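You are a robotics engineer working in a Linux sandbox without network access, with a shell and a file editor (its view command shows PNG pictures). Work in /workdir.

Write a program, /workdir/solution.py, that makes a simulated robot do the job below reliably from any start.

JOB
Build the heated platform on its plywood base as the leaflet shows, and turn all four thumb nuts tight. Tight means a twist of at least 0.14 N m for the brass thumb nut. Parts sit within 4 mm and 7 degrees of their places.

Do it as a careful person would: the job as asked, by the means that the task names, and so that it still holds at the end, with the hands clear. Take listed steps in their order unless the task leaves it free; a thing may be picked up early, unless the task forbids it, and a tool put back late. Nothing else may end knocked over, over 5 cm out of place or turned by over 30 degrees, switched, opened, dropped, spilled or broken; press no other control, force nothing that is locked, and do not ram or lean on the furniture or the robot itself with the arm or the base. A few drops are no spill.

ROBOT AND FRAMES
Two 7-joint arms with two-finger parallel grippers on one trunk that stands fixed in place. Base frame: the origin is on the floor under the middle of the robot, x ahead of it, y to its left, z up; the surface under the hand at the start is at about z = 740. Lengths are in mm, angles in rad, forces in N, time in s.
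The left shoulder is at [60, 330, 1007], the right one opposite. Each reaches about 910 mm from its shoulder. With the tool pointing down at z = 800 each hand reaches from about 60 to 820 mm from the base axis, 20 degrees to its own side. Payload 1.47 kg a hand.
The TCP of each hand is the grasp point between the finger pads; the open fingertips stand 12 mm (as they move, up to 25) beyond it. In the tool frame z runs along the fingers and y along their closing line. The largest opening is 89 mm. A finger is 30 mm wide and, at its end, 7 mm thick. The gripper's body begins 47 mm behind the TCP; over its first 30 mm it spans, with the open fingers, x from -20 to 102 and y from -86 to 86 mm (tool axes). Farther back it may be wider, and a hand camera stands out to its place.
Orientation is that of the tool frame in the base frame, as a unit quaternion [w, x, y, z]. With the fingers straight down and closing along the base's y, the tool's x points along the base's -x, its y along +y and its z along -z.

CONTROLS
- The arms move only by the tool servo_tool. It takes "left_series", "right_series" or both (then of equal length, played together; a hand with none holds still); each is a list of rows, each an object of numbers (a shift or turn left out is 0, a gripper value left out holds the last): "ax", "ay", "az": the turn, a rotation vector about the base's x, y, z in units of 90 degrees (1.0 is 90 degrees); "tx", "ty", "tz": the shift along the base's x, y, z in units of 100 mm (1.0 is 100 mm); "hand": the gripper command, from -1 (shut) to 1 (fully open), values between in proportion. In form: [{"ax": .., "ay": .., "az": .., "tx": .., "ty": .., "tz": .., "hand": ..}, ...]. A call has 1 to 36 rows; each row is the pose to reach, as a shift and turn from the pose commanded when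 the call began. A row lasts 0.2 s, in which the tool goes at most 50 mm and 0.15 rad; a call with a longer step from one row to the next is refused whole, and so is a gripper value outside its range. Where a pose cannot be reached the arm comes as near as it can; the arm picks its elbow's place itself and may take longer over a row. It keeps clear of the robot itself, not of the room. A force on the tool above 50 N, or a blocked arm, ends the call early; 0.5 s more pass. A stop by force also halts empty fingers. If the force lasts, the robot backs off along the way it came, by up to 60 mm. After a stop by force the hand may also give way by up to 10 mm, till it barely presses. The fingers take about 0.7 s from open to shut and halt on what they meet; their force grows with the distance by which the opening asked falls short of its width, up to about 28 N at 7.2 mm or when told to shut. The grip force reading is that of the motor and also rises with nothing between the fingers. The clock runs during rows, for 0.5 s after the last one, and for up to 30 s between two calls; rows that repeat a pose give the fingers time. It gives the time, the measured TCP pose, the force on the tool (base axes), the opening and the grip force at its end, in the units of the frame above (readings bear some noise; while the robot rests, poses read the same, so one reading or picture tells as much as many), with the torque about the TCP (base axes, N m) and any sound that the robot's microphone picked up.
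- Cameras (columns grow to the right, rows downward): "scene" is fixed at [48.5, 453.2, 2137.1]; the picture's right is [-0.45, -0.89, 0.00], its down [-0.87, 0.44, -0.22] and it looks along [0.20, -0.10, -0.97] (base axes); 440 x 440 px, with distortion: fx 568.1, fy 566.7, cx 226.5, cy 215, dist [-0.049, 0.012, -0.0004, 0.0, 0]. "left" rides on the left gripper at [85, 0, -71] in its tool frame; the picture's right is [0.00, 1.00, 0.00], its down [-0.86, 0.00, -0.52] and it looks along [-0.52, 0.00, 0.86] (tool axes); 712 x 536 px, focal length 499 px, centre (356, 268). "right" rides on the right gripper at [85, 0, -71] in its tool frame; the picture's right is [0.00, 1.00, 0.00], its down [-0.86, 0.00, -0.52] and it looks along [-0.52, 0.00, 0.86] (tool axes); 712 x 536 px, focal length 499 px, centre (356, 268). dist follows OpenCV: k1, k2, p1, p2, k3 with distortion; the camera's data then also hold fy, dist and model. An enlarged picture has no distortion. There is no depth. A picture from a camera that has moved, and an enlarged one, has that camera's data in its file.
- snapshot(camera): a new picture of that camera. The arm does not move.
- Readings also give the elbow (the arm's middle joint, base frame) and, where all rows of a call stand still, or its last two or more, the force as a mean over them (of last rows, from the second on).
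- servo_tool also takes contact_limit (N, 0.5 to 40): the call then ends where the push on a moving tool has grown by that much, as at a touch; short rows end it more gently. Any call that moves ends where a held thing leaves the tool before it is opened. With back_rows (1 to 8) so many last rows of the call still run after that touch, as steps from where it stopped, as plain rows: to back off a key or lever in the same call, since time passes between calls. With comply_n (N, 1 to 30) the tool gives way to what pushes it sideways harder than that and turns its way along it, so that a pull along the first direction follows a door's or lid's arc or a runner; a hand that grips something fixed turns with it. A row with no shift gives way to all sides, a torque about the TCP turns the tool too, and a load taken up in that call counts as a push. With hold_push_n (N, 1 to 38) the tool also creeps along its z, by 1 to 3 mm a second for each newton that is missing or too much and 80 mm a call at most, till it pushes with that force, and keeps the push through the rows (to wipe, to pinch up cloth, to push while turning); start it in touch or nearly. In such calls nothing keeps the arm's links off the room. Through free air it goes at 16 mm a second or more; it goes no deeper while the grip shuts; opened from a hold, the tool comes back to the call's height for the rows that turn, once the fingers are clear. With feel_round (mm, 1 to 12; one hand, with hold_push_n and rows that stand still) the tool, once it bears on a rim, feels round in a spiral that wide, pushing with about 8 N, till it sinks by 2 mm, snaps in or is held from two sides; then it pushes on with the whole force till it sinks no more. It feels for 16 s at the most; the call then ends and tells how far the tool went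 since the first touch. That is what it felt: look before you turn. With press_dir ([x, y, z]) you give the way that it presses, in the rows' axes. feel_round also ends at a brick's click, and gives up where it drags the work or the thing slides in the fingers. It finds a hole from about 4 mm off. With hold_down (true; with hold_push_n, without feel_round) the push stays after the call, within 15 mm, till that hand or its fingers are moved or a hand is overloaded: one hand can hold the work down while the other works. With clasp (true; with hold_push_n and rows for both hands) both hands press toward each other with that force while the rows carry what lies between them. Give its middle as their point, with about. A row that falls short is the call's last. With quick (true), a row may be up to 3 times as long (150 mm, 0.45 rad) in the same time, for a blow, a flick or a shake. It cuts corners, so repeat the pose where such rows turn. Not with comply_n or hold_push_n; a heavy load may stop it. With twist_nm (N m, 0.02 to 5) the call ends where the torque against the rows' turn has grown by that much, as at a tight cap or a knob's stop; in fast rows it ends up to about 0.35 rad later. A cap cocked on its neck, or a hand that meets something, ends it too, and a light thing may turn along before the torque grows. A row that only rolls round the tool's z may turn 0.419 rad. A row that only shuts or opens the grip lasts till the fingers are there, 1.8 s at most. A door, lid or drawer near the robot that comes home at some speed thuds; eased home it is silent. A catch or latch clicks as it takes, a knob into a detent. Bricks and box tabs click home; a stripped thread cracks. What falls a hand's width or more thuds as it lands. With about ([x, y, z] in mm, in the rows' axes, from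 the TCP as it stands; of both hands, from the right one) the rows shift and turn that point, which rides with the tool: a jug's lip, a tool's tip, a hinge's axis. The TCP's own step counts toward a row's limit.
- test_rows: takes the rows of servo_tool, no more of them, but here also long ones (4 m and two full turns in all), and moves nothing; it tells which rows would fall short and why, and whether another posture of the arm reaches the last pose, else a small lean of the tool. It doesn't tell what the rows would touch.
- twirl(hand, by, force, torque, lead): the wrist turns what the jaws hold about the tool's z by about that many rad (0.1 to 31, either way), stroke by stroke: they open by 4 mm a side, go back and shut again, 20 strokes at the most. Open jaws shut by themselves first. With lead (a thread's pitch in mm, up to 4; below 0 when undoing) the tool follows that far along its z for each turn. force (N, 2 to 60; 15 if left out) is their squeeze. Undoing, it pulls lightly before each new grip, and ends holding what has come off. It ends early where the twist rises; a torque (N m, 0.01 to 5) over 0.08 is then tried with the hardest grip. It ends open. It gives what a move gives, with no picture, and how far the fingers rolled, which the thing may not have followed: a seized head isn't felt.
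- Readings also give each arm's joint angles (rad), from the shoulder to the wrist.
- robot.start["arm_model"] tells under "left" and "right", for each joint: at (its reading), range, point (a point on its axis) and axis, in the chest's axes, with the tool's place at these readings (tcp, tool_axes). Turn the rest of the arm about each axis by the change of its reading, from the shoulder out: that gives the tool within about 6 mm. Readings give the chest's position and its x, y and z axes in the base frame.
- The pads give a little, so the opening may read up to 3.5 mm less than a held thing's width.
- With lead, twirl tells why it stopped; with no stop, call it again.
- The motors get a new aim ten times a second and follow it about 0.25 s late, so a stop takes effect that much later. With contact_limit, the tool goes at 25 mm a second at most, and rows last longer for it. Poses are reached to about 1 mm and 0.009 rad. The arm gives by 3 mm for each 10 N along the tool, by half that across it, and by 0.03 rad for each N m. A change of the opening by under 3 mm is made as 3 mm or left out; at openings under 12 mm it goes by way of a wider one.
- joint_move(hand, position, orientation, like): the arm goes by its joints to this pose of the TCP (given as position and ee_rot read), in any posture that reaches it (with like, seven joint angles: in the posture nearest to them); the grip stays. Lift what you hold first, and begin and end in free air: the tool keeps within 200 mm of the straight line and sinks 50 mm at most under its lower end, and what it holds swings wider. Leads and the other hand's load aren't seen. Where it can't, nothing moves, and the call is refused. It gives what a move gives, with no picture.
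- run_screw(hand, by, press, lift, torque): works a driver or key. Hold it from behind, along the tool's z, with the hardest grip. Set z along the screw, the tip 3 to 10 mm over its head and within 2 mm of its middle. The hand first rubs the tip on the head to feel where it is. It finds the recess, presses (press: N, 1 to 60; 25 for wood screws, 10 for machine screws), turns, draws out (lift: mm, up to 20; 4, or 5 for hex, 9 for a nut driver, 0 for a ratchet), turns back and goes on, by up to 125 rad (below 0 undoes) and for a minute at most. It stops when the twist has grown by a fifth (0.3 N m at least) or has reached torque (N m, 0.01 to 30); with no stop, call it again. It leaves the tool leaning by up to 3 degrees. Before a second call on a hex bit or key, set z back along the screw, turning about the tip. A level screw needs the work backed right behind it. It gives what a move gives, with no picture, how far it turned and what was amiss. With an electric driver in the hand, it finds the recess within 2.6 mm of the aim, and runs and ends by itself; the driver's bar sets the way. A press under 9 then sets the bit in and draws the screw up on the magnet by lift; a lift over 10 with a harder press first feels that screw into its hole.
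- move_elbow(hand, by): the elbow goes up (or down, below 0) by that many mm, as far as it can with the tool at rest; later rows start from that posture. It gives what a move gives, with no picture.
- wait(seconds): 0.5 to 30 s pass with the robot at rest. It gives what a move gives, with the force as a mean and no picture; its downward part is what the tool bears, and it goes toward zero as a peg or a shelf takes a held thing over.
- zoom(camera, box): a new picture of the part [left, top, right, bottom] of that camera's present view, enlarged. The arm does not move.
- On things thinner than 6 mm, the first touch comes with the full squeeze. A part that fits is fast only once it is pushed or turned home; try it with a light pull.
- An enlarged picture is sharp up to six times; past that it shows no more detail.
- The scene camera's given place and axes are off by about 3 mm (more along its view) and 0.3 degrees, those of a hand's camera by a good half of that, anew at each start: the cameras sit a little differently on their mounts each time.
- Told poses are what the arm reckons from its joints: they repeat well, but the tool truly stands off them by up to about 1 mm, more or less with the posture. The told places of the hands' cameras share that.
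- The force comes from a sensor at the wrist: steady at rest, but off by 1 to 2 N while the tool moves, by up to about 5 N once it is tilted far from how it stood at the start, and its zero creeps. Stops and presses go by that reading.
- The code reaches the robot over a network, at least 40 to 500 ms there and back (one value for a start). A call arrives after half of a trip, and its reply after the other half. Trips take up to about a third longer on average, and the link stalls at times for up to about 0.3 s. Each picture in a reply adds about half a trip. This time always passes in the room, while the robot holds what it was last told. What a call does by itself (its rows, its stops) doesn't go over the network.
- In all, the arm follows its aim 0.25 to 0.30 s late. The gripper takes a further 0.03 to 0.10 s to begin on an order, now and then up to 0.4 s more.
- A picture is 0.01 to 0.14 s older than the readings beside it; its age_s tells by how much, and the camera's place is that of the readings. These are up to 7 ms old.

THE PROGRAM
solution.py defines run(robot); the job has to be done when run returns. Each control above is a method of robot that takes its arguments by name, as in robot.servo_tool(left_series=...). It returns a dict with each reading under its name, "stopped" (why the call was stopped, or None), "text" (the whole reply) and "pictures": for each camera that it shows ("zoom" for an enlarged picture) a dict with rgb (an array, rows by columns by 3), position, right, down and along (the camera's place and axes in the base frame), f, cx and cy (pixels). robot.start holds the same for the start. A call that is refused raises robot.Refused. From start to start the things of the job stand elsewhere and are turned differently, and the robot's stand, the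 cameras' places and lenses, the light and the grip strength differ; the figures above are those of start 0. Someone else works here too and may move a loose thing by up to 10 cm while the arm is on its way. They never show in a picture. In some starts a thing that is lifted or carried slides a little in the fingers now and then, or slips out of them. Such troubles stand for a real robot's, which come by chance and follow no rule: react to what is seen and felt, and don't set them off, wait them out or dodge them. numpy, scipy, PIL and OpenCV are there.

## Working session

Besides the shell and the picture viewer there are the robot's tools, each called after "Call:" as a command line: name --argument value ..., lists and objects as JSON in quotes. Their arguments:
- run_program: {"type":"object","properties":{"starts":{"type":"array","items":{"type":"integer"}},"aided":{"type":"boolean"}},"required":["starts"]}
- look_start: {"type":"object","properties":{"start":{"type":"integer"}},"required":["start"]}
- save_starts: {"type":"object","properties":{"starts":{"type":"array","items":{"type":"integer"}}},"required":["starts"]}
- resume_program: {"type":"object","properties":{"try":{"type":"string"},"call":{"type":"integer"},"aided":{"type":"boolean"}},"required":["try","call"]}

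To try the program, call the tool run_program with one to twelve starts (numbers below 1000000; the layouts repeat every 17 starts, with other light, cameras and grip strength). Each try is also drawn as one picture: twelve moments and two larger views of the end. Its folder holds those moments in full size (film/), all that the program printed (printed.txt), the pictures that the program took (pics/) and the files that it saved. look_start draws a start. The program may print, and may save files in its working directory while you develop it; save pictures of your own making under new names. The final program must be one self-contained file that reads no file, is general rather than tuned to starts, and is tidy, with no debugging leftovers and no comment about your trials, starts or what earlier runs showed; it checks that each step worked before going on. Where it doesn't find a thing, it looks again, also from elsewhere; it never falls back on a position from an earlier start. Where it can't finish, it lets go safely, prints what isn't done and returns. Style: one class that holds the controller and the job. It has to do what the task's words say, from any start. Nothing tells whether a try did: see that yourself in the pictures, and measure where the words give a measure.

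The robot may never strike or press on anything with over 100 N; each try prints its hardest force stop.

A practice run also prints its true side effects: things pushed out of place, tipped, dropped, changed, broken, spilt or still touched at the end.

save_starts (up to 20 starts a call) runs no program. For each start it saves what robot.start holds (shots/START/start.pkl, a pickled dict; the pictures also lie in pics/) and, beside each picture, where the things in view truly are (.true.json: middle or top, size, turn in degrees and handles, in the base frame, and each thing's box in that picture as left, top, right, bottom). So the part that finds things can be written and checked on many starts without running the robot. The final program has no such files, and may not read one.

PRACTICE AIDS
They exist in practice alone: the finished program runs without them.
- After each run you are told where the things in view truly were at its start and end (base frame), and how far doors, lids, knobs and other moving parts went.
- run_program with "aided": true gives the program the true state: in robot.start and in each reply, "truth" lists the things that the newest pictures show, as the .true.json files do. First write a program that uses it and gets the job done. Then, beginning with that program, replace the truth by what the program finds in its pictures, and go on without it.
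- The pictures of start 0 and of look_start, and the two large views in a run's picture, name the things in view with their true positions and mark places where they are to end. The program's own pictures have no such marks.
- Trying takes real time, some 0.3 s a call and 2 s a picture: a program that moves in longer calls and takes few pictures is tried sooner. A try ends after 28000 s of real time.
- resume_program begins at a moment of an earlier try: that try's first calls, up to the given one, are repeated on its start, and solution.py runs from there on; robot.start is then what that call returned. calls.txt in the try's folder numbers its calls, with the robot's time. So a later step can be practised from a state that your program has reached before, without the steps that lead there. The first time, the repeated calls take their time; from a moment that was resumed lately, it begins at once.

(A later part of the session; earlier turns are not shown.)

View /workdir/tmp/a.png

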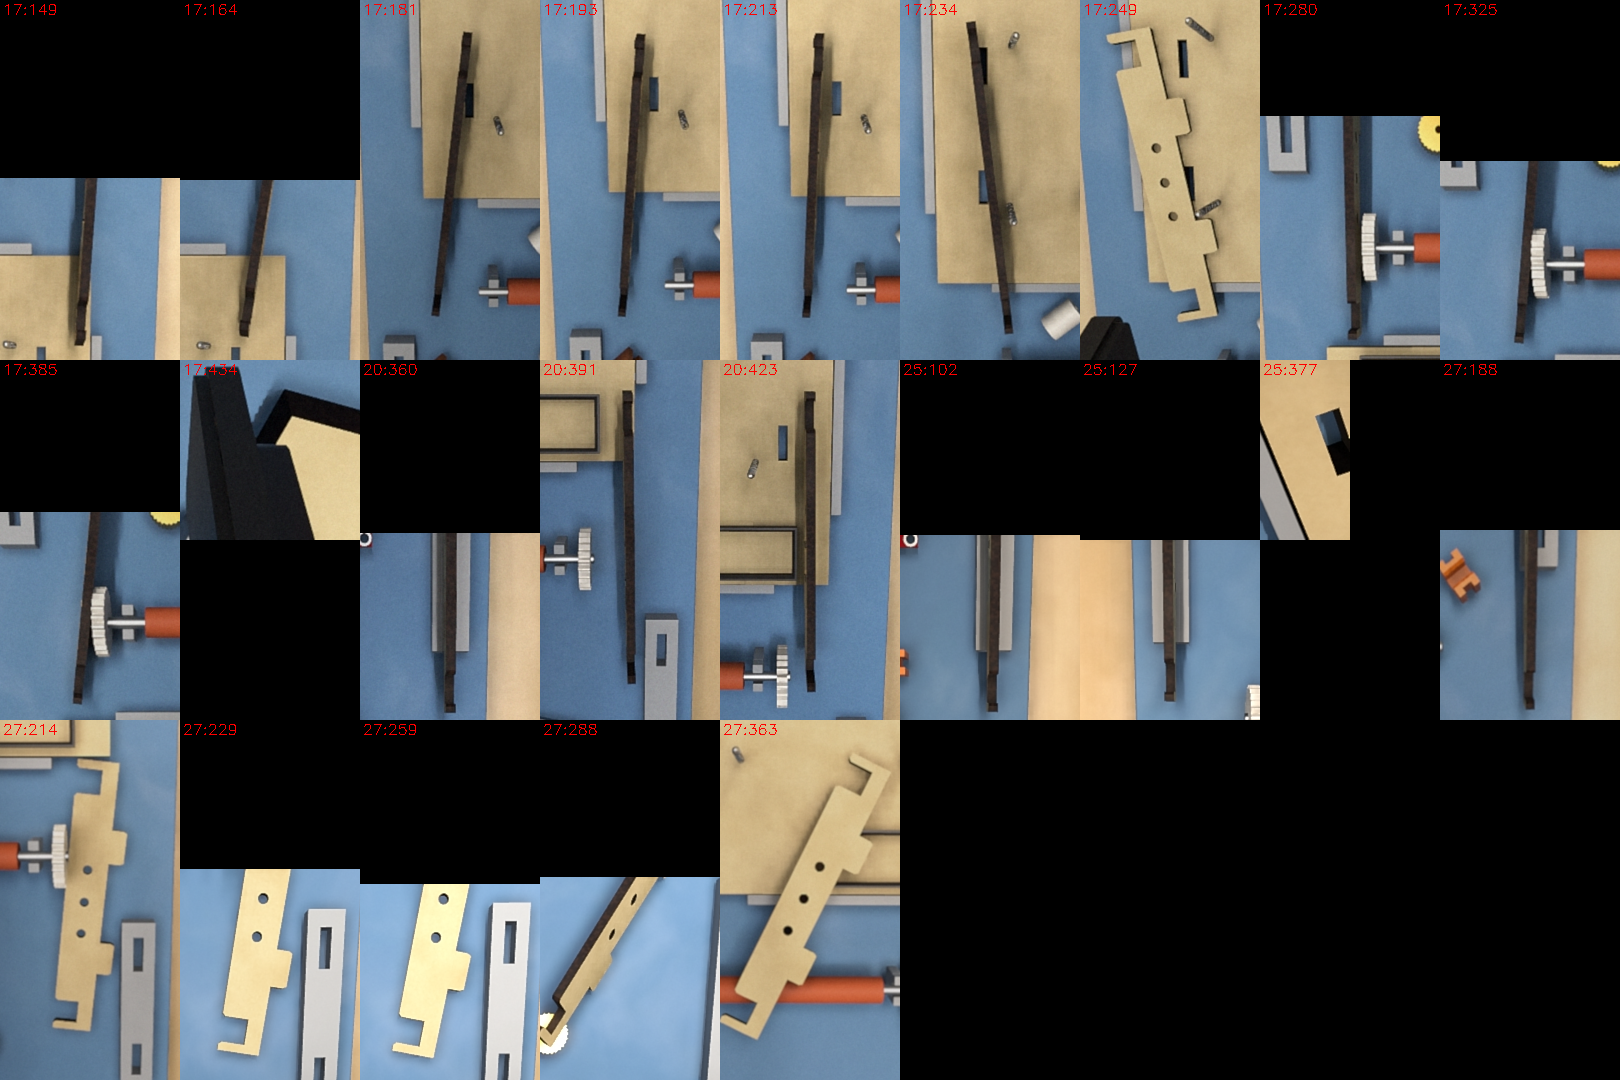

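```bash
cd /workdir; ls; wc -l src/*.py; cat mk
```

```text
__pycache__
lg
mk
pics
runs
shots
solution.py
src
start0
tmp
   256 src/a_geom.py
    44 src/b_hand.py
   137 src/b_parts.py
   169 src/c_view.py
    80 src/d_kin.py
   256 src/e_find.py
   130 src/e_plan.py
   177 src/f_arm.py
   206 src/g_world.py
   109 src/h_handle.py
   329 src/i_hands.py
     4 src/z_job.py
  1897 total
#!/bin/bash
cd /workdir; cat src/[a-y]_*.py > solution.py
if [ -n "$1" ]; then cat tmp/devbase.py "$1" >> solution.py; else cat src/z_*.py >> solution.py; fi
python3 -m py_compile solution.py && date
```

```bash
cd /workdir; cat src/a_geom.py src/b_hand.py src/b_parts.py
```

```text
"""Builds the heated platform on its plywood base, in the order of the leaflet.

Every part has a small solid model. The hand cameras find and measure parts by fitting these models to the edges in
their pictures, and a planner picks grasps that are within reach and clear of everything else. Lengths are in mm,
angles in rad, and poses are 4 x 4 matrices.
"""
import functools
import itertools
from types import SimpleNamespace as Record

import cv2
import numpy as np
from scipy.optimize import linprog
from scipy.spatial.transform import Rotation

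X, Y, Z = AXES = np.eye(3)
PI = np.pi


# ------------------------------------------------------------------------------------------------------------ poses

def pose(at=(0, 0, 0), turn=(0, 0, 0)):
    """A pose from a position and a rotation vector or matrix."""
    out = np.eye(4)
    turn = np.asarray(turn, float)
    out[:3, :3] = turn if turn.ndim == 2 else cv2.Rodrigues(turn)[0]
    out[:3, 3] = at
    return out


def spin(axis, angle):
    return pose(turn=axis * angle)


def inv(p):
    return pose(-p[:3, :3].T @ p[:3, 3], p[:3, :3].T)


def apply(p, points):
    return np.asarray(points, float) @ p[:3, :3].T + p[:3, 3]


def shifted(p, by):
    return pose(p[:3, 3] + by, p[:3, :3])


def turned(p, by):
    """The pose turned about its own origin by a rotation vector in base axes."""
    return pose(p[:3, 3], pose(turn=by)[:3, :3] @ p[:3, :3])


def turn_between(a, b):
    """The rotation vector, in base axes, that turns pose a into pose b."""
    return Rotation.from_matrix(b[:3, :3] @ a[:3, :3].T).as_rotvec()


def norm(v, axis=None):
    return np.linalg.norm(v, axis=axis)


def unit(v):
    return v / (np.linalg.norm(v, axis=-1, keepdims=True) + 1e-12)


def turned_about(p, point, by):
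    """The pose turned about a point by a rotation vector, both in base axes."""
    return pose(point, by) @ shifted(p, -point)


def swing(a, b):
    """The shortest rotation vector that turns direction a into direction b."""
    return unit(np.cross(a, b)) * np.arctan2(norm(np.cross(a, b)), a @ b)


def gap(a, b):
    """Distance and angle between two poses."""
    return norm(a[:3, 3] - b[:3, 3]), norm(turn_between(a, b))


def spaced(low, high, step):
    """Evenly spaced values from low to high, at most step apart."""
    return np.linspace(low, high, int(np.ceil((high - low) / step - 1e-9)) + 1)


def lattice(xs, ys, zs):
    return np.stack(np.meshgrid(xs, ys, zs, indexing="ij"), -1).reshape(-1, 3).astype(float)


# ----------------------------------------------------------------------------------------------------------- shapes
# A shape holds boxes and rods (cylinders) for its bulk, and points along the edges that show in a picture.

def shape_of(boxes=(), rods=(), outlines=(), points=np.zeros((0, 3)), tangents=np.zeros((0, 3))):
    return Record(boxes=list(boxes), rods=list(rods), outlines=list(outlines), points=points, tangents=tangents,
                  cells=None, skins={})


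def join(*shapes):
    return shape_of([b for s in shapes for b in s.boxes], [r for s in shapes for r in s.rods],
                    [r for s in shapes for r in s.outlines], np.vstack([s.points for s in shapes]),
                    np.vstack([s.tangents for s in shapes]))


def moved(shape, by):
    rods, outlines = ([(axis, centre + by, *size) for axis, centre, *size in r] for r in (shape.rods, shape.outlines))
    return shape_of([(centre + by, half) for centre, half in shape.boxes], rods, outlines, shape.points + by, shape.tangents)


def line(a, b):
    a, b = np.array(a, float), np.array(b, float)
    n = int(np.clip(norm(b - a) / 0.8, 1, 8 + norm(b - a) / 4))
    return shape_of(points=a + np.outer((np.arange(n) + 0.5) / n, b - a), tangents=np.tile(unit(b - a), (n, 1)))


def loop(corners, axis, level):
    """A closed outline square to an axis; corners holds the other two coordinates."""
    corners = np.insert(np.array(corners, float), axis, level, axis=1)
    return join(*map(line, corners, np.roll(corners, -1, 0)))


def oblong(x, y):
    return [(x[0], y[0]), (x[1], y[0]), (x[1], y[1]), (x[0], y[1])]


def prism(corners, axis, span):
    """The edges of an outline that is drawn out along an axis."""
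    sides = [line(*(np.insert(np.array(c, float), axis, level) for level in span)) for c in corners]
    return join(*sides, *(loop(corners, axis, level) for level in span))


def ring(axis, centre, radius, level):
    angles = np.linspace(0, 2 * PI, int(16 + 3.1 * radius), endpoint=False)
    rim = np.c_[np.cos(angles), np.sin(angles)]
    return shape_of(points=np.insert(centre + radius * rim, axis, level, axis=1),
                    tangents=np.insert(rim[:, ::-1] * [-1, 1], axis, 0, axis=1))


def box(x, y, z):
    low, high = np.sort([x, y, z]).T.astype(float)
    return shape_of(boxes=[((low + high) / 2, (high - low) / 2)])


def brick(x, y, z):
    return join(box(x, y, z), prism(oblong(x, y), 2, z))


def rod(axis, centre, radius, span, outline=True):
    bulk = [(axis, np.insert(np.array(centre, float), axis, np.mean(span)), radius, abs(span[1] - span[0]) / 2)]
    return shape_of(rods=bulk, outlines=bulk if outline else ())


def drum(axis, centre, radius, span):
    return join(rod(axis, centre, radius, span), *(ring(axis, centre, radius, level) for level in span))


def rounded_box(x, y, z, radius):
    outer = np.array([x, y, z], float)
    inner, parts = outer + [radius, -radius], []
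    for axis in range(3):
        parts.append(box(*np.where(AXES[axis][:, None], outer, inner)))
        parts += [rod(axis, centre, radius, inner[axis]) for centre in itertools.product(*np.delete(inner, axis, 0))]
    return join(*parts)


def all_edges(shape, eye):
    """Edge points and tangents, with the outlines that the rods have from eye; all in the shape's frame."""
    points, tangents = [shape.points], [shape.tangents]
    for axis, centre, radius, half in shape.outlines:
        along, u, v = AXES[axis], AXES[axis - 2], AXES[axis - 1]
        a, b = (eye - centre) @ u, (eye - centre) @ v
        if np.hypot(a, b) > 1.5 * radius:
            count = int(4.5 + half / 1.7)
            levels = np.outer(np.arange(1, count + 1) * 2 * half / (count + 1) - half, along)
            for side in (-1, 1):
                angle = np.arctan2(b, a) + side * np.arccos(radius / np.hypot(a, b))
                points.append(centre + radius * (np.cos(angle) * u + np.sin(angle) * v) + levels)
                tangents.append(along + 0 * levels)
    return np.concatenate(points), np.concatenate(tangents)


def edges_in_sight(shape, eye, most=9999):
    points, tangents = (values[::1 + len(values) // most] for values in all_edges(shape, eye))
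    seen = ~hides(shape, eye, points, -0.12) & (np.abs(np.sum(unit(eye - points) * tangents, 1)) < 0.97)
    return points[seen], tangents[seen]


def cells_of(shape):
    """Centres and half sizes (3 x n x 1) of the boxes and then of the rods, and which axes of each rod are round."""
    if shape.cells is None:
        rounds = np.array([1 - np.eye(3)[axis] for axis, *_ in shape.rods]).reshape(-1, 3)
        cells = shape.boxes + [(centre, np.where(r, radius, half)) for r, (_, centre, radius, half) in zip(rounds, shape.rods)]
        centres, halves = (np.array(values).T[..., None] for values in zip(*cells))
        low, high = (centres - halves).min(1), (centres + halves).max(1)
        shape.cells = centres, halves, rounds.T[..., None], (low + high) / 2, (high - low) / 2
    return shape.cells


def hides(shape, eye, points, grow):
    """Which sight lines from the points to eye pass through the shape's bulk, grown by so much."""
    def passage(offset, half, way):
        middle, reach = offset / way, (half + grow) / np.abs(way)
        return np.maximum((middle - reach).max(0), 0), np.minimum((middle + reach).min(0), 1)
    centres, halves, rounds, centre, half = cells_of(shape)
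    points = np.ascontiguousarray(points.T)
    rays = eye[:, None] - points + 1e-9
    hidden = np.less(*passage(centre - points, half, rays))
    if hidden.any():
        offsets, rays, rods = centres - points[:, None, hidden], rays[:, None, hidden], slice(len(shape.boxes), None)
        enter, leave = passage(offsets, halves, rays)
        if shape.rods:
            a, b = np.sum(rounds * rays ** 2, 0), np.sum(rounds * rays * offsets[:, rods], 0)
            c = np.sum(rounds * (offsets[:, rods] ** 2 - (halves[:, rods] + grow) ** 2 / 2), 0)
            root = np.sqrt(np.maximum(b ** 2 - a * c, 0))
            enter[rods], leave[rods] = np.maximum(enter[rods], (b - root) / a), np.minimum(leave[rods], (b + root) / a)
        hidden[hidden] = (enter < leave).any(0)
    return hidden


def distance(shape, points):
    """Signed distance of the points from the shape's bulk."""
    centres, halves, rounds, _, _ = cells_of(shape)
    offsets, rods = np.abs(np.ascontiguousarray(points.T)[:, None] - centres), slice(len(shape.boxes), None)
    excess = offsets - halves
    radial = np.sqrt(np.sum(rounds * offsets[:, rods] ** 2, 0)) - halves[:, rods]
    excess[:, rods] = np.where(rounds, np.where(radial > 0, radial * 0.7071, radial), excess[:, rods])
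    return (np.sqrt(np.sum(np.maximum(excess, 0) ** 2, 0)) + np.minimum(excess.max(0), 0)).min(0)


def skin(shape, step):
    """Points spread over the surface of the shape's bulk."""
    if step not in shape.skins:
        points = []
        for centre, half in shape.boxes:
            grid = lattice(*(spaced(-h, h, step) for h in half))
            points.append(centre + grid[np.isclose(np.abs(grid), half).any(1)])
        for axis, centre, radius, half in shape.rods:
            angles = np.linspace(0, 2 * PI, 4 * int(np.ceil(PI * radius / step / 2)), endpoint=False)
            rim = radius * np.c_[np.cos(angles), np.sin(angles)]
            for level in spaced(-half, half, step):
                points.append(centre + np.insert(rim, axis, level, axis=1))
            for level, part in itertools.product((-half, half), (0.35, 0.7)):
                points.append(centre + np.insert(rim[::2] * part, axis, level, axis=1))
        shape.skins[step] = np.vstack(points)
    return shape.skins[step]


def extent_of(shape):
    """The corners of the box round the shape's bulk."""
    *_, centre, half = cells_of(shape)
    return centre.T + half.T * lattice(*[(-1, 1)] * 3)


def corner_sets(shape):
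    """For each box and rod, points whose hull covers it."""
    signs = lattice(*[(-1, 1)] * 3)
    return ([centre + half * signs for centre, half in shape.boxes]
            + [skin(shape_of(rods=[r]), max(r[3], r[2]) / 2.5) for r in shape.rods])


# ---------------------------------------------------------------------------------------------------------- gripper

FULL_OPENING, PAD_HALF = 88.8, 14.57
STEEPEST = np.radians(63)
DOWN = spin(Y, PI)
CAMERA = pose((85, 0, -70), np.array([[0, 1, 0], [-0.856, 0, -0.517], [-0.517, 0, 0.856]]).T)


def tip_at(opening):
    """How far the fingertips stand beyond the TCP; the fingers swing on links."""
    return np.sqrt(53 ** 2 - (opening / 2 - 9.7) ** 2) - 27.8


def pad_end(opening):
    return tip_at(opening) - 1.24


@functools.lru_cache(64)
def fingers(opening):
    """Both fingers, each a pad on a plate with a spine, in the tool frame."""
    parts, tip = [], tip_at(opening)
    layers = ((PAD_HALF, pad_end(opening), 2.75, 0, 1.5), (16.05, tip, 4.22, 1.5, 6.84), (7.76, tip - 10, 2.4, 6.84, 14.04))
    for side, (half, end, corner, inner, outer) in itertools.product((-1, 1), layers):
        y = side * (opening / 2 + inner), side * (opening / 2 + outer)
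        parts += [box((-half, half), y, (tip - 40, end - corner)), box((corner - half, half - corner), y, (0, end)),
                  rod(1, (half - corner, end - corner), corner, y)]
        if inner:
            parts.append(line((half, y[1], end - corner - 1), (half, y[1], end - corner - 21)))
        else:
            parts += [line((-half, y[0], end - corner - 1), (-half, y[0], end - corner - 21)),
                      line((corner + 1 - half, y[0], end), (corner + 21 - half, y[0], end))]
    return join(*parts)


@functools.lru_cache(64)
def knuckles(opening):
    return join(*(box((-11, 11), (side * opening / 2, side * (opening / 2 + 29)), (-47, tip_at(opening) - 35))
                  for side in (-1, 1)))


WRIST = join(box((-26, 26), (-66, 66), (-100, -47)), rod(2, (0, 0), 44, (-170, -75)), box((-60, 0), (-24, 24), (-125, -80)),
             box((20, 112), (-24, 24), (-110, -56)), rod(2, (0, 0), 56, (-290, -170)))


# ------------------------------------------------------------------------------------------------------------ parts

SIDES = (-1, 1)
TABLE, MAT_TOP = 740.0, 750.0
MAT_HALF = np.array([150, 390])
MAT = join(box((-150, 150), (-390, 390), (-10, 0)), loop(oblong((-150, 150), (-390, 390)), 2, 0))
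LEAFLET = join(box((0, 4), (-213, 213), (0, 305)), loop(oblong((-213, 213), (0, 305)), 0, 0))
LEAFLET_ROOM = box((-5, 9), (-219, 219), (-3, 311))
LEAFLET_LEAN = np.radians(31)
STUDS = [(46 * sx, 46 * sy) for sy in (1, -1) for sx in SIDES]
STUD_TOP = 45.0
BOARD = join(box((-95, 122), (-76, 90), (-9, 0)), loop(oblong((-95, 122), (-76, 90)), 2, 0),
             *(loop(oblong((24.75 * sx, 45.25 * sx), (59.35 * sy, 64.65 * sy)), 2, 0) for sx in SIDES for sy in SIDES))
CUT_FACES = join(*(box((24.75 * sx, 45.25 * sx), (59.35 * sy, 64.65 * sy), (0, 0)) for sx in SIDES for sy in SIDES),
                 *(box((x, x), (-76, 90), (-9, 0)) for x in (-95, 122)), *(box((-95, 122), (y, y), (-9, 0)) for y in (-76, 90)))
FENCES = join(box((-55, 78), (-82.5, -76), (-9, -3)), box((-55, 78), (90, 96.5), (-9, -3)),
              box((-101.5, -95), (-43, 56), (-9, -3)), box((122, 128.5), (-43, 56), (-9, -3)))


def base_fittings():
    """The studs and the motor's pocket. The base's frame lies on the board, midway between the studs."""
    def rim(out):
        return oblong((88.6 - out, 114.6 + out), (8.45 - out, 67.55 + out))
    parts = [loop(rim(0), 2, 0), loop(rim(2.9), 2, 0), loop(rim(2.9), 2, 5), loop(rim(1.7), 2, 5)]
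    parts += [box(x, (5.55, 70.45), (0, 4.8)) for x in ((85.7, 88.6), (114.6, 117.5))]
    parts += [box((85.7, 117.5), y, (0, 4.8)) for y in ((5.55, 8.45), (67.55, 70.45))]
    for stud in STUDS:
        parts += [rod(2, stud, 2, (0, 42.5)), rod(2, stud, 0.8, (42.5, STUD_TOP), False), ring(2, stud, 2, 0)]
    return join(*parts)


def wall_shape():
    half = [(25, 0), (25, -7.7), (25.8, -8.5), (44.2, -8.5), (45, -7.7), (45, 0), (84, 0), (84, 24), (80.8, 24),
            (79.3, 22.5), (79.3, 9), (64.7, 9), (64.7, 22.5), (63.2, 24)]
    y = (-2.5, 2.5)
    parts = [prism(half + [(-x, z) for x, z in half[::-1]], 1, y), box((-84, 84), y, (0, 9)),
             box((-64.5, 64.5), y, (0, 24))]
    parts += [box((s * a, s * b), y, z) for s in SIDES for a, b, z in ((25.3, 44.7, (-8.5, 0)), (79.5, 84, (0, 24)))]
    return join(*parts, *(ring(1, (x, 12), 2.8, level) for x in (-20, 0, 20) for level in y))


def block_shape():
    top = [(4.8, -6.5), (10, -6.5), (10, -2.85), (7, -2.85), (7, 2.85), (10, 2.85), (10, 6.5), (4.8, 6.5)]
    parts = [box((-7, 7), (-6.5, 6.5), (-7, 0))]
    for sx in SIDES:
        parts += [loop([(sx * x, y) for x, y in top], 2, 11), box((3.3 * sx, 7 * sx), (-6.5, 6.5), (-7, 9)),
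                  box((4.8 * sx, 7 * sx), (-6.5, 6.5), (9, 11))]
        parts += [line((sx * x, -y, z), (sx * x, y, z)) for x, y, z in ((3.3, 6.5, 9), (3.3, 6.5, 0), (7, 2.85, -7))]
        for sy in SIDES:
            runs = [[(0, 6.5, 0), (3.3, 6.5, 0), (3.3, 6.5, 9), (4.8, 6.5, 11)], [(7, 2.85, -7), (7, 2.85, 11)],
                    [(9, 2.85, -11), (9, 6.5, -11)]]
            runs += [[(0, y, -11), (9, y, -11), (10, y, -9.8), (10, y, 11)] for y in (2.85, 6.5)]
            for run in runs:
                run = np.array(run) * [sx, sy, 1]
                parts += map(line, run, run[1:])
            parts += [box((4.8 * sx, 10 * sx), (2.85 * sy, 6.5 * sy), (-9.8, 11)),
                      box((0, 9 * sx), (2.85 * sy, 6.5 * sy), (-11, 0))]
    return join(*parts)


def bored(shape, holes, radius, levels):
    return join(shape, *(ring(2, hole, radius, level) for hole in holes for level in levels))


def grip(axis, width, x, y, z):
    """A place to hold a part: the closing axis, the width, and the points midway between the pads that touch."""
    return Record(axis=AXES[axis], width=width, points=lattice(*(spaced(*span, 1.5) for span in (x, y, z))))


def kind_of(name, shape, grips, entry, twins=(), lying=(), stand=None, axis=None, red=False):
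    """A kind of part, upright in its own frame.

    entry is how far above its seat it first meets the rest of the work. twins are turns that leave it the same, lying
    those into its other ways to rest, leaning those from which it tips into the nearest of these, and doubles those
    that leave it looking much the same. stand is what it is laid out on, and axis the one that it is round about.
    red tells its colour, and pale holds points on it that must be in sight and are not red. A slat is long and flat,
    so that one hand cannot stand it up from its side.
    """
    points = skin(shape, 2.0)
    middle = (points.min(0) + points.max(0)) / 2
    return Record(name=name, shape=shape, grips=grips, entry=entry, twins=[np.eye(4), *twins], rests=[np.eye(4), *lying],
                  leaning=[], doubles=[], stand=stand, axis=axis, red=red, pale=None, slat=False, points=points,
                  middle=middle, radius=norm(points - middle, 1).max())


ABOUT_FACE, OVERTURNED, ON_FACE, ON_SIDE = spin(Z, PI), spin(X, PI), spin(X, PI / 2), spin(Y, PI / 2)
FLAT, O = (0, 0), (0, 0)
RUBBER = join(drum(1, O, 8, (-53.5, 53.5)), drum(1, O, 3, (-71, -53.5)))
CRADLES = join(*(brick((3.7 * sx, 9 * sx), (59 * sy, 65 * sy), (-18.7, 3.1)) for sx in SIDES for sy in SIDES))

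SPACER = kind_of("spacer", bored(drum(2, O, 8, (-11, 11)), [O], 2.3, (-11, 11)),
                 [grip(0, 16, FLAT, FLAT, (-11, 11)), grip(2, 22, (-5.6, 5.6), (-5.6, 5.6), FLAT)], 45,
                 [OVERTURNED], [ON_FACE], axis=Z)
NUT = kind_of("thumb nut", bored(join(drum(2, O, 10.9, (-5, 5)), drum(2, O, 6, (-8, -5))), [O], 2.1, (-8, 5)),
              [grip(0, 22, FLAT, FLAT, (-5, 5)), grip(2, 13, (-4.2, 4.2), (-4.2, 4.2), (-1.5, -1.5))], 7.2,
              lying=[ON_FACE, OVERTURNED], axis=Z)
WALL = kind_of("wall", wall_shape(),
               [grip(1, 5, (-62, 62), FLAT, (1, 24)), *(grip(2, 24, x, (-2.5, 2.5), (12, 12)) for x in ((-23, 23), (-63, -46), (46, 63)))],
               8.5, [ABOUT_FACE], [ON_FACE], brick((-54.6, 54.6), (-10, 10), (-9.7, -0.2)))
BLOCK = kind_of("bearing block", block_shape(),
                [grip(1, 13, (-10, 10), FLAT, (-11, 11)), grip(0, 20, FLAT, (-6.5, 6.5), (-10, 11))], 19,
                [ABOUT_FACE], [ON_FACE, ON_SIDE, OVERTURNED], red=True)
MOTOR = kind_of("motor", join(brick((-12.6, 12.6), (-28.6, 28.6), (0, 3.6)), rounded_box((-12.25, 12.25), (0, 27.8), (3.6, 30), 2),
                              drum(1, (0, 17), 10.95, (-26.8, 0)), drum(1, (0, 17), 7.7, (-29, -26.8)),
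                              rod(1, (0, 17), 2.4, (27.8, 44)), drum(1, (0, 17), 11.8, (36.1, 41.9))),
                [grip(0, 24.5, FLAT, (2, 26), (6, 28)), grip(1, 73, (-1.8, 1.8), (7.5, 7.5), (15.2, 18.8))], 5,
                lying=[ON_SIDE, inv(ON_SIDE), OVERTURNED])
HEATER = kind_of("heater", join(bored(bored(brick((-50, 50), (-50, 50), (0, 1.6)), STUDS, 2.4, [1.6]), STUDS, 3.86, [1.6]),
                                brick((-50, -38), (-12, 12), (1.6, 15.8))),
                 [grip(0, 12, (-44, -44), (-12, 12), (2, 15.5)), grip(1, 24, (-50, -38), FLAT, (2, 15.5))], 23,
                 stand=box((-35, 35), (-35, 35), (-9.7, 0)), red=True)
BAR = kind_of("clamp bar", bored(brick((-54, 54), (-7, 7), (-5, 5)), [(-46, 0), (46, 0)], 2.4, (-5, 5)),
              [grip(1, 14, (-54, 54), FLAT, (-5, 5)), grip(2, 10, (-54, 54), (-7, 7), FLAT)], 21.4,
              [ABOUT_FACE, OVERTURNED, ABOUT_FACE @ OVERTURNED], [ON_FACE])
GEARED = kind_of("geared roller", join(RUBBER, rod(1, O, 3, (53.5, 74)), drum(1, O, 17, (74, 80))),
                 [grip(0, 16, FLAT, (-50, 50), FLAT)], 11, stand=CRADLES, axis=Y, red=True)
IDLER = kind_of("idler roller", join(RUBBER, drum(1, O, 3, (53.5, 71))), [grip(0, 16, FLAT, (-50, 50), FLAT)], 11,
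                [ABOUT_FACE], stand=CRADLES, axis=Y, red=True)
GEARED.rests = [spin(X, 0.07)]
NUT.leaning = [spin(X, np.radians(angle)) for angle in (30, 45, 105)]
NUT.doubles = BLOCK.doubles = [OVERTURNED]
HEATER.doubles, HEATER.pale = [spin(Z, k * PI / 2) for k in (1, 2, 3)], lattice((-46, -42), (-8, 0, 8), [15.8])
WALL.slat = BAR.slat = True
HEATER_FACE = box((-34, 48), (-48, 48), (1.6, 1.6))
THREAD, PITCH, TWIST = 4.2, 0.7, 0.2   # how far above its seat a nut meets the thread; the twist asked for, in N m
NUT_DEPTH = 20.5                       # from the TCP to the middle of a nut that is being turned
FITTINGS = base_fittings()
BASE = join(BOARD, FITTINGS, FENCES)

# The leaflet's steps: each kind with its seats in the base's frame.
STEPS = [(SPACER, [(*stud, 11) for stud in STUDS]), (WALL, [(0, 62, 0), (0, -62, 0)]),
         (BLOCK, [(72 * sx, 62 * sy, 16) for sy in (1, -1) for sx in SIDES]), (MOTOR, [(101.6, 38, 0)]),
         (HEATER, [(0, 0, 22)]), (BAR, [(0, 46, 28.6), (0, -46, 28.6)]), (NUT, [(*stud, 41.6) for stud in STUDS]),
         (GEARED, [(72, 0, 19)]), (IDLER, [(-72, 0, 19)])]
BIG_FIRST = [HEATER, WALL, GEARED, IDLER, BAR, MOTOR, BLOCK, NUT, SPACER]
```

```bash
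cd /workdir; cat src/c_view.py src/d_kin.py
```

```text
# --------------------------------------------------------------------------------------------------------- pictures
# A view is a picture with its camera. Its screens are (shape, pose, margin) of what may stand in front of things.

WITNESSES = 100
BLEED, BLEED_SPREAD = -0.25, 0.4


def view_of(data):
    axes = Rotation.from_matrix(np.array([data["right"], data["down"], data["along"]]).T).as_matrix()
    camera, rgb = pose(data["position"], axes), np.ascontiguousarray(data["rgb"])
    if data.get("dist") is not None:
        lens, ideal = (np.array([[data["f"], 0, data["cx"]], [0, fy, data["cy"]], [0, 0, 1]], float)
                       for fy in (data.get("fy", data["f"]), data["f"]))
        rgb = cv2.undistort(rgb, lens, np.array(data["dist"], float), None, ideal)
    return Record(camera=camera, eye=camera[:3, 3], f=float(data["f"]), rgb=rgb, size=np.array(rgb.shape[1::-1]),
                  centre=np.array([data["cx"], data["cy"]]) - 0.5, screens=[], cache={})


def seen_from(view, camera):
    """The same picture, as taken by a camera in this pose."""
    return Record(**{**vars(view), "camera": camera, "eye": camera[:3, 3]})


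def project(view, points):
    local = (np.asarray(points, float) - view.eye) @ view.camera[:3, :3]
    return view.centre + view.f * local[..., :2] / np.maximum(local[..., 2:], 1)


def on_plane(view, pixels, z):
    """Where the sight lines through the pixels meet the level z."""
    local = (np.asarray(pixels, float) - view.centre) / view.f
    rays = np.concatenate([local, np.ones_like(local[..., :1])], -1) @ view.camera[:3, :3].T
    return view.eye + rays * (z - view.eye[2]) / np.minimum(rays[..., 2:], -1e-3)


def scale_at(view, point):
    """Pixels per mm."""
    return view.f / max((point - view.eye) @ view.camera[:3, 2], 1)


def shows(view, points, others=()):
    """Which points lie in the picture with nothing in front of them."""
    pixels = project(view, points)
    seen = np.all((pixels > 3) & (pixels < view.size - 4), 1)
    for shape, where, margin in [*view.screens, *others]:
        if seen.any():
            back = inv(where)
            seen[seen] = ~hides(shape, apply(back, view.eye), apply(back, points[seen]), margin)
    return seen


def colours_at(view, points):
    pixels = np.clip(np.round(project(view, points)).astype(int), 0, view.size - 1)
    return view.rgb[pixels[..., 1], pixels[..., 0]].astype(float)


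def edges_in(view, shape, where, others=(), most=9999):
    """The shape's edge points that show in the view, with their pixels and their normals in the picture.

    With others None, only the shape itself counts as being in the way.
    """
    points, tangents = edges_in_sight(shape, apply(inv(where), view.eye), most)
    points, tangents = apply(where, points), tangents @ where[:3, :3].T
    seen = slice(None) if others is None else shows(view, points, others)
    points, pixels = points[seen], project(view, points[seen])
    along = unit(project(view, points + 0.1 * tangents[seen]) - pixels)
    return points, pixels, along[:, ::-1] * [-1, 1]


def smoothed(view, sigma):
    """The picture with its dark tones lifted, and blurred."""
    if sigma not in view.cache:
        view.cache[sigma] = cv2.GaussianBlur(np.sqrt(view.rgb.astype(np.float32) * 255 + 1500), (0, 0), sigma)
    return view.cache[sigma]


def nearest_steps(view, pixels, normals, reach):
    """For each pixel the likeliest colour step along its normal: its offset, clearness (0 to 1) and rise (-1 to 1)."""
    pitch = 1 if reach < 24 else 2 if reach < 60 else 3
    ticks = np.arange(-int(reach / pitch) - 3, int(reach / pitch) + 4) * float(pitch)
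    profile = 0
    for side in (-1.5, 0, 1.5):
        start = pixels + side * pitch * normals[:, ::-1] * [1, -1]
        grid = (start[:, None] + ticks[:, None] * normals[:, None]).astype(np.float32)
        profile = profile + cv2.remap(smoothed(view, 0.7 * pitch), grid, None, cv2.INTER_LINEAR,
                                      borderMode=cv2.BORDER_REPLICATE) / 3
    slope = norm(profile[:, 2:] - profile[:, :-2], 2)
    left, height, right = slope[:, :-2], slope[:, 1:-1], slope[:, 2:]
    nearby = cv2.dilate(height.astype(np.float32), np.ones((1, 11), np.uint8))
    peak = (height > left) & (height >= right) & (height > 5) & (height > 0.3 * nearby)
    offsets = ticks[2:-2] + pitch * np.clip(0.5 * (left - right) / np.minimum(left - 2 * height + right, -1e-6), -1, 1)
    clear = peak * height / (height + 12)
    best = np.arange(len(pixels)), np.argmax(clear / (1 + (2 * offsets / reach) ** 2), 1)
    return offsets[best], clear[best], np.tanh((profile[:, 4:] - profile[:, :-4]).mean(2)[best] / 30)


def edge_maps(view, level):
    """How well an edge of each of 8 directions fits at each place, at 1 / level of the picture's resolution."""
    if ("edges", level) not in view.cache:
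        small = cv2.resize(smoothed(view, 0.4 + 0.25 * level), None, fx=1 / level, fy=1 / level,
                           interpolation=cv2.INTER_AREA)
        gx, gy = (cv2.Scharr(small, cv2.CV_32F, *d) / 16 for d in ((1, 0), (0, 1)))
        xx, yy, xy = np.sum(gx * gx, 2), np.sum(gy * gy, 2), np.sum(gx * gy, 2)
        height, angle = np.sqrt(xx + yy), 0.5 * np.arctan2(2 * xy, xx - yy)
        cell = np.ones((3, 3), np.uint8)
        clear = height ** 3 / (height ** 2 + 14 ** 2) / (cv2.dilate(height, cell) + 1e-3)
        maps = [(clear * np.cos(angle - k * PI / 8) ** 6).astype(np.float32) for k in range(8)]
        view.cache["edges", level] = np.array([np.pad((m + cv2.dilate(m, cell)) / 2, 1) for m in maps])
    return view.cache["edges", level]


def edge_scores(view, points, normals, shifts, level):
    """The mean edge response at the points, under each of the shifts."""
    maps = edge_maps(view, level)
    bins = (np.round(np.arctan2(normals[:, 1], normals[:, 0]) * 8 / PI) % 8).astype(np.int32)
    local, moves = ((v @ view.camera[:3, :3]).T.astype(np.float32) for v in (points - view.eye, shifts))
    zoom = view.f / level / np.maximum(local[2] + moves[2, :, None], 1)
    column, row = (np.clip((local[k] + moves[k, :, None]) * zoom + float((view.centre[k] + 0.5) / level + 1), 0,
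                           maps.shape[2 - k] - 1).astype(np.int32) for k in (0, 1))
    return maps.take((bins * maps.shape[1] + row) * maps.shape[2] + column).mean(-1)


def search(view, shape, guesses, shifts, step, others=None):
    """Tries each guessed pose under each shift. Gives each guess's best score and pose, the best first."""
    level = int(np.clip(round(step * scale_at(view, guesses[0][:3, 3])), 1, 16))
    found = []
    for guess in guesses:
        points, _, normals = edges_in(view, shape, guess, others, 200 if others is None else 500)
        if len(points) >= 12:
            scores = edge_scores(view, points, normals, shifts, level)
            found.append((scores.max(), shifted(guess, shifts[scores.argmax()])))
    return sorted(found, key=lambda f: -f[0])


def fit(views, shape, guess, spread, reach=1.5, others=(), axes=np.eye(4), mean=None):
    """Refines a pose by the edges in the views. Gives the pose and the share of its edges that they bear out.

    spread tells how far the pose may be from mean (the guess, if left out): three shifts and three turns along axes.
    A seventh unknown is how far bright areas bleed over their edges. Errors along an edge go together, so all the
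    points count for no more than WITNESSES separate ones.
    """
    frame = np.pad(np.kron(np.eye(2), axes[:3, :3]), (0, 1)) + np.diag([0] * 6 + [1])
    prior = frame @ np.diag(1 / np.square([*spread, BLEED_SPREAD])) @ frame.T
    mean, where, share = guess if mean is None else mean, guess, 0.0
    for part in (1, 0.7, 0.5, 0.3, 0.2, 0.12, 0.12):
        terms = []
        for view in views:
            points, pixels, normals = edges_in(view, shape, where, others)
            if len(points):
                scale = scale_at(view, points.mean(0))
                width = max(reach * part * scale, 2.5)
                offsets, clear, rise = nearest_steps(view, pixels, normals, width)
                slope = np.stack([np.sum(normals * (project(view, points + 0.01 * d) - pixels), 1) / 0.01
                                  for d in (X, Y, Z)], -1)
                terms.append((np.c_[slope, np.cross(points - where[:3, 3], slope), rise], offsets,
                              clear / (1.2 ** 2 + (0.16 * scale) ** 2), np.full(len(points), width / 2.5),
                              (clear > 0) * max(0.3 * scale, 1.3)))
        if sum(len(t[0]) for t in terms) < 12:
            return guess, 0.0
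        rows, misses, weights, widths, slack = map(np.concatenate, zip(*terms))
        pull = prior @ np.r_[mean[:3, 3] - where[:3, 3], turn_between(where, mean), BLEED]
        change = np.zeros(7)
        for _ in range(4):
            robust = min(1, WITNESSES / len(rows)) * weights / (1 + ((misses - rows @ change) / widths) ** 2) ** 2
            change = np.linalg.solve(rows.T @ (robust[:, None] * rows) + prior, rows.T @ (robust * misses) + pull)
        where, share = turned(shifted(where, change[:3]), change[3:6]), np.mean(np.abs(misses - rows @ change) < slack)
    return where, share


# ------------------------------------------------------------------------------------------------------------- arms

CRUISE = 818.0    # the height that a travelling hand and its load keep above
STANDOFF = 40.0   # how far back from a grasp the hand takes its close look
SPARE = np.array([0.1, 0.1, 0.1, 0.04, 0.1, 0.1, 0.2])


def chain_of(model, chest):
    """An arm's joints in the base frame, from the robot's own model of it."""
    return Record(at=np.array(model["at"]), limits=np.array(model["range"]).T, points=apply(chest, model["point"]),
                  axes=unit(np.array(model["axis"]) @ chest[:3, :3].T),
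                  tool=chest @ pose(model["tcp"], Rotation.from_matrix(np.array(model["tool_axes"]).T).as_matrix()))


def forward(chain, joints):
    """The tool's pose, and a point and the direction of each joint's axis."""
    turn, shift, points, axes = np.eye(3), np.zeros(3), [], []
    for point, axis, angle in zip(chain.points, chain.axes, joints - chain.at):
        points.append(turn @ point + shift)
        axes.append(turn @ axis)
        turn = turn @ cv2.Rodrigues(axis * angle)[0]
        shift = points[-1] - turn @ point
    return pose(shift, turn) @ chain.tool, np.array(points), np.array(axes)


def posture(chain, target):
    """Joint angles that reach a tool pose with the elbow up, clear of the shoulders and the joints' limits, or None."""
    wrist, shoulder = apply(target, -240 * Z), chain.points[0]
    out, across = wrist - shoulder, abs(shoulder[1]) * Y
    if norm(out) > 725 or norm(wrist - np.clip(wrist, shoulder * (1 - Y) - across, shoulder * (1 - Y) + across)) < 150:
        return None
    joints = np.array([np.arctan2(out[1], out[0]) * np.sign(chain.axes[0, 2]), 0.2, 0, 1.8, 0, 1.1, 0])
    joints[6] = turn_between(forward(chain, joints)[0], target) @ forward(chain, joints)[2][6]
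    free = [0, 1, 3, 4, 5, 6]
    for _ in range(30):
        tool, points, axes = forward(chain, joints)
        miss = np.r_[(target[:3, 3] - tool[:3, 3]) / 300, cv2.Rodrigues(target[:3, :3] @ tool[:3, :3].T)[0][:, 0]]
        if norm(miss) < 2e-3:
            joints[6] = (joints[6] + PI) % (2 * PI) - PI
            inside = np.all((joints > chain.limits[0] + SPARE) & (joints < chain.limits[1] - SPARE))
            return joints if inside and joints[3] > 0.7 and abs(joints[4]) < 2 else None
        slopes = np.c_[np.cross(axes, tool[:3, 3] - points) / 300, axes][free].T
        step = slopes.T @ np.linalg.solve(slopes @ slopes.T + 0.002 * np.eye(6), miss)
        joints[free] += step * min(1, 0.5 / norm(step))
    return None


def working_posture(chain, target):
    """The posture for a grasp, if the arm also reaches the places from which it comes down to it."""
    joints = posture(chain, target)
    above = (pose((x, y, CRUISE + 45), target[:3, :3]) for x, y, _ in apply(target, [0 * Z, -STANDOFF * Z]))
    return None if joints is None or any(posture(chain, p) is None for p in above) else joints


def upright(tool):
    """The tool's axes once it is swung to point straight down."""
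    return turned(tool, swing(tool[:3, 2], -Z))[:3, :3]


def roll_between(a, b):
    """The roll about the tool's z that is left of the turn from a to b once the z axes agree."""
    return turn_between(turned(a, swing(a[:3, 2], b[:3, 2])), b) @ b[:3, 2]


def path(a, b, step=48.0, roll=None):
    """Poses from a (left out) straight to b. The tool rolls the way round that comes nearest to roll."""
    lean, twist = swing(a[:3, 2], b[:3, 2]), roll_between(a, b)
    if roll is not None:
        twist += 2 * PI * round((roll - twist) / (2 * PI))
    count = 1 + int(max(gap(a, b)[0] / step, np.hypot(norm(lean), twist) / 0.145))
    return [turned(shifted(a, t * (b[:3, 3] - a[:3, 3])), t * lean) @ spin(Z, t * twist)
            for t in np.arange(1, count + 1) / count]


def roll_by_joints(chain, a, b):
    """How far the tool rolls as the joints go from a to b."""
    tools = [forward(chain, a + t * (b - a))[0] for t in np.linspace(0, 1, 9)]
    return sum(map(roll_between, tools, tools[1:]))
```

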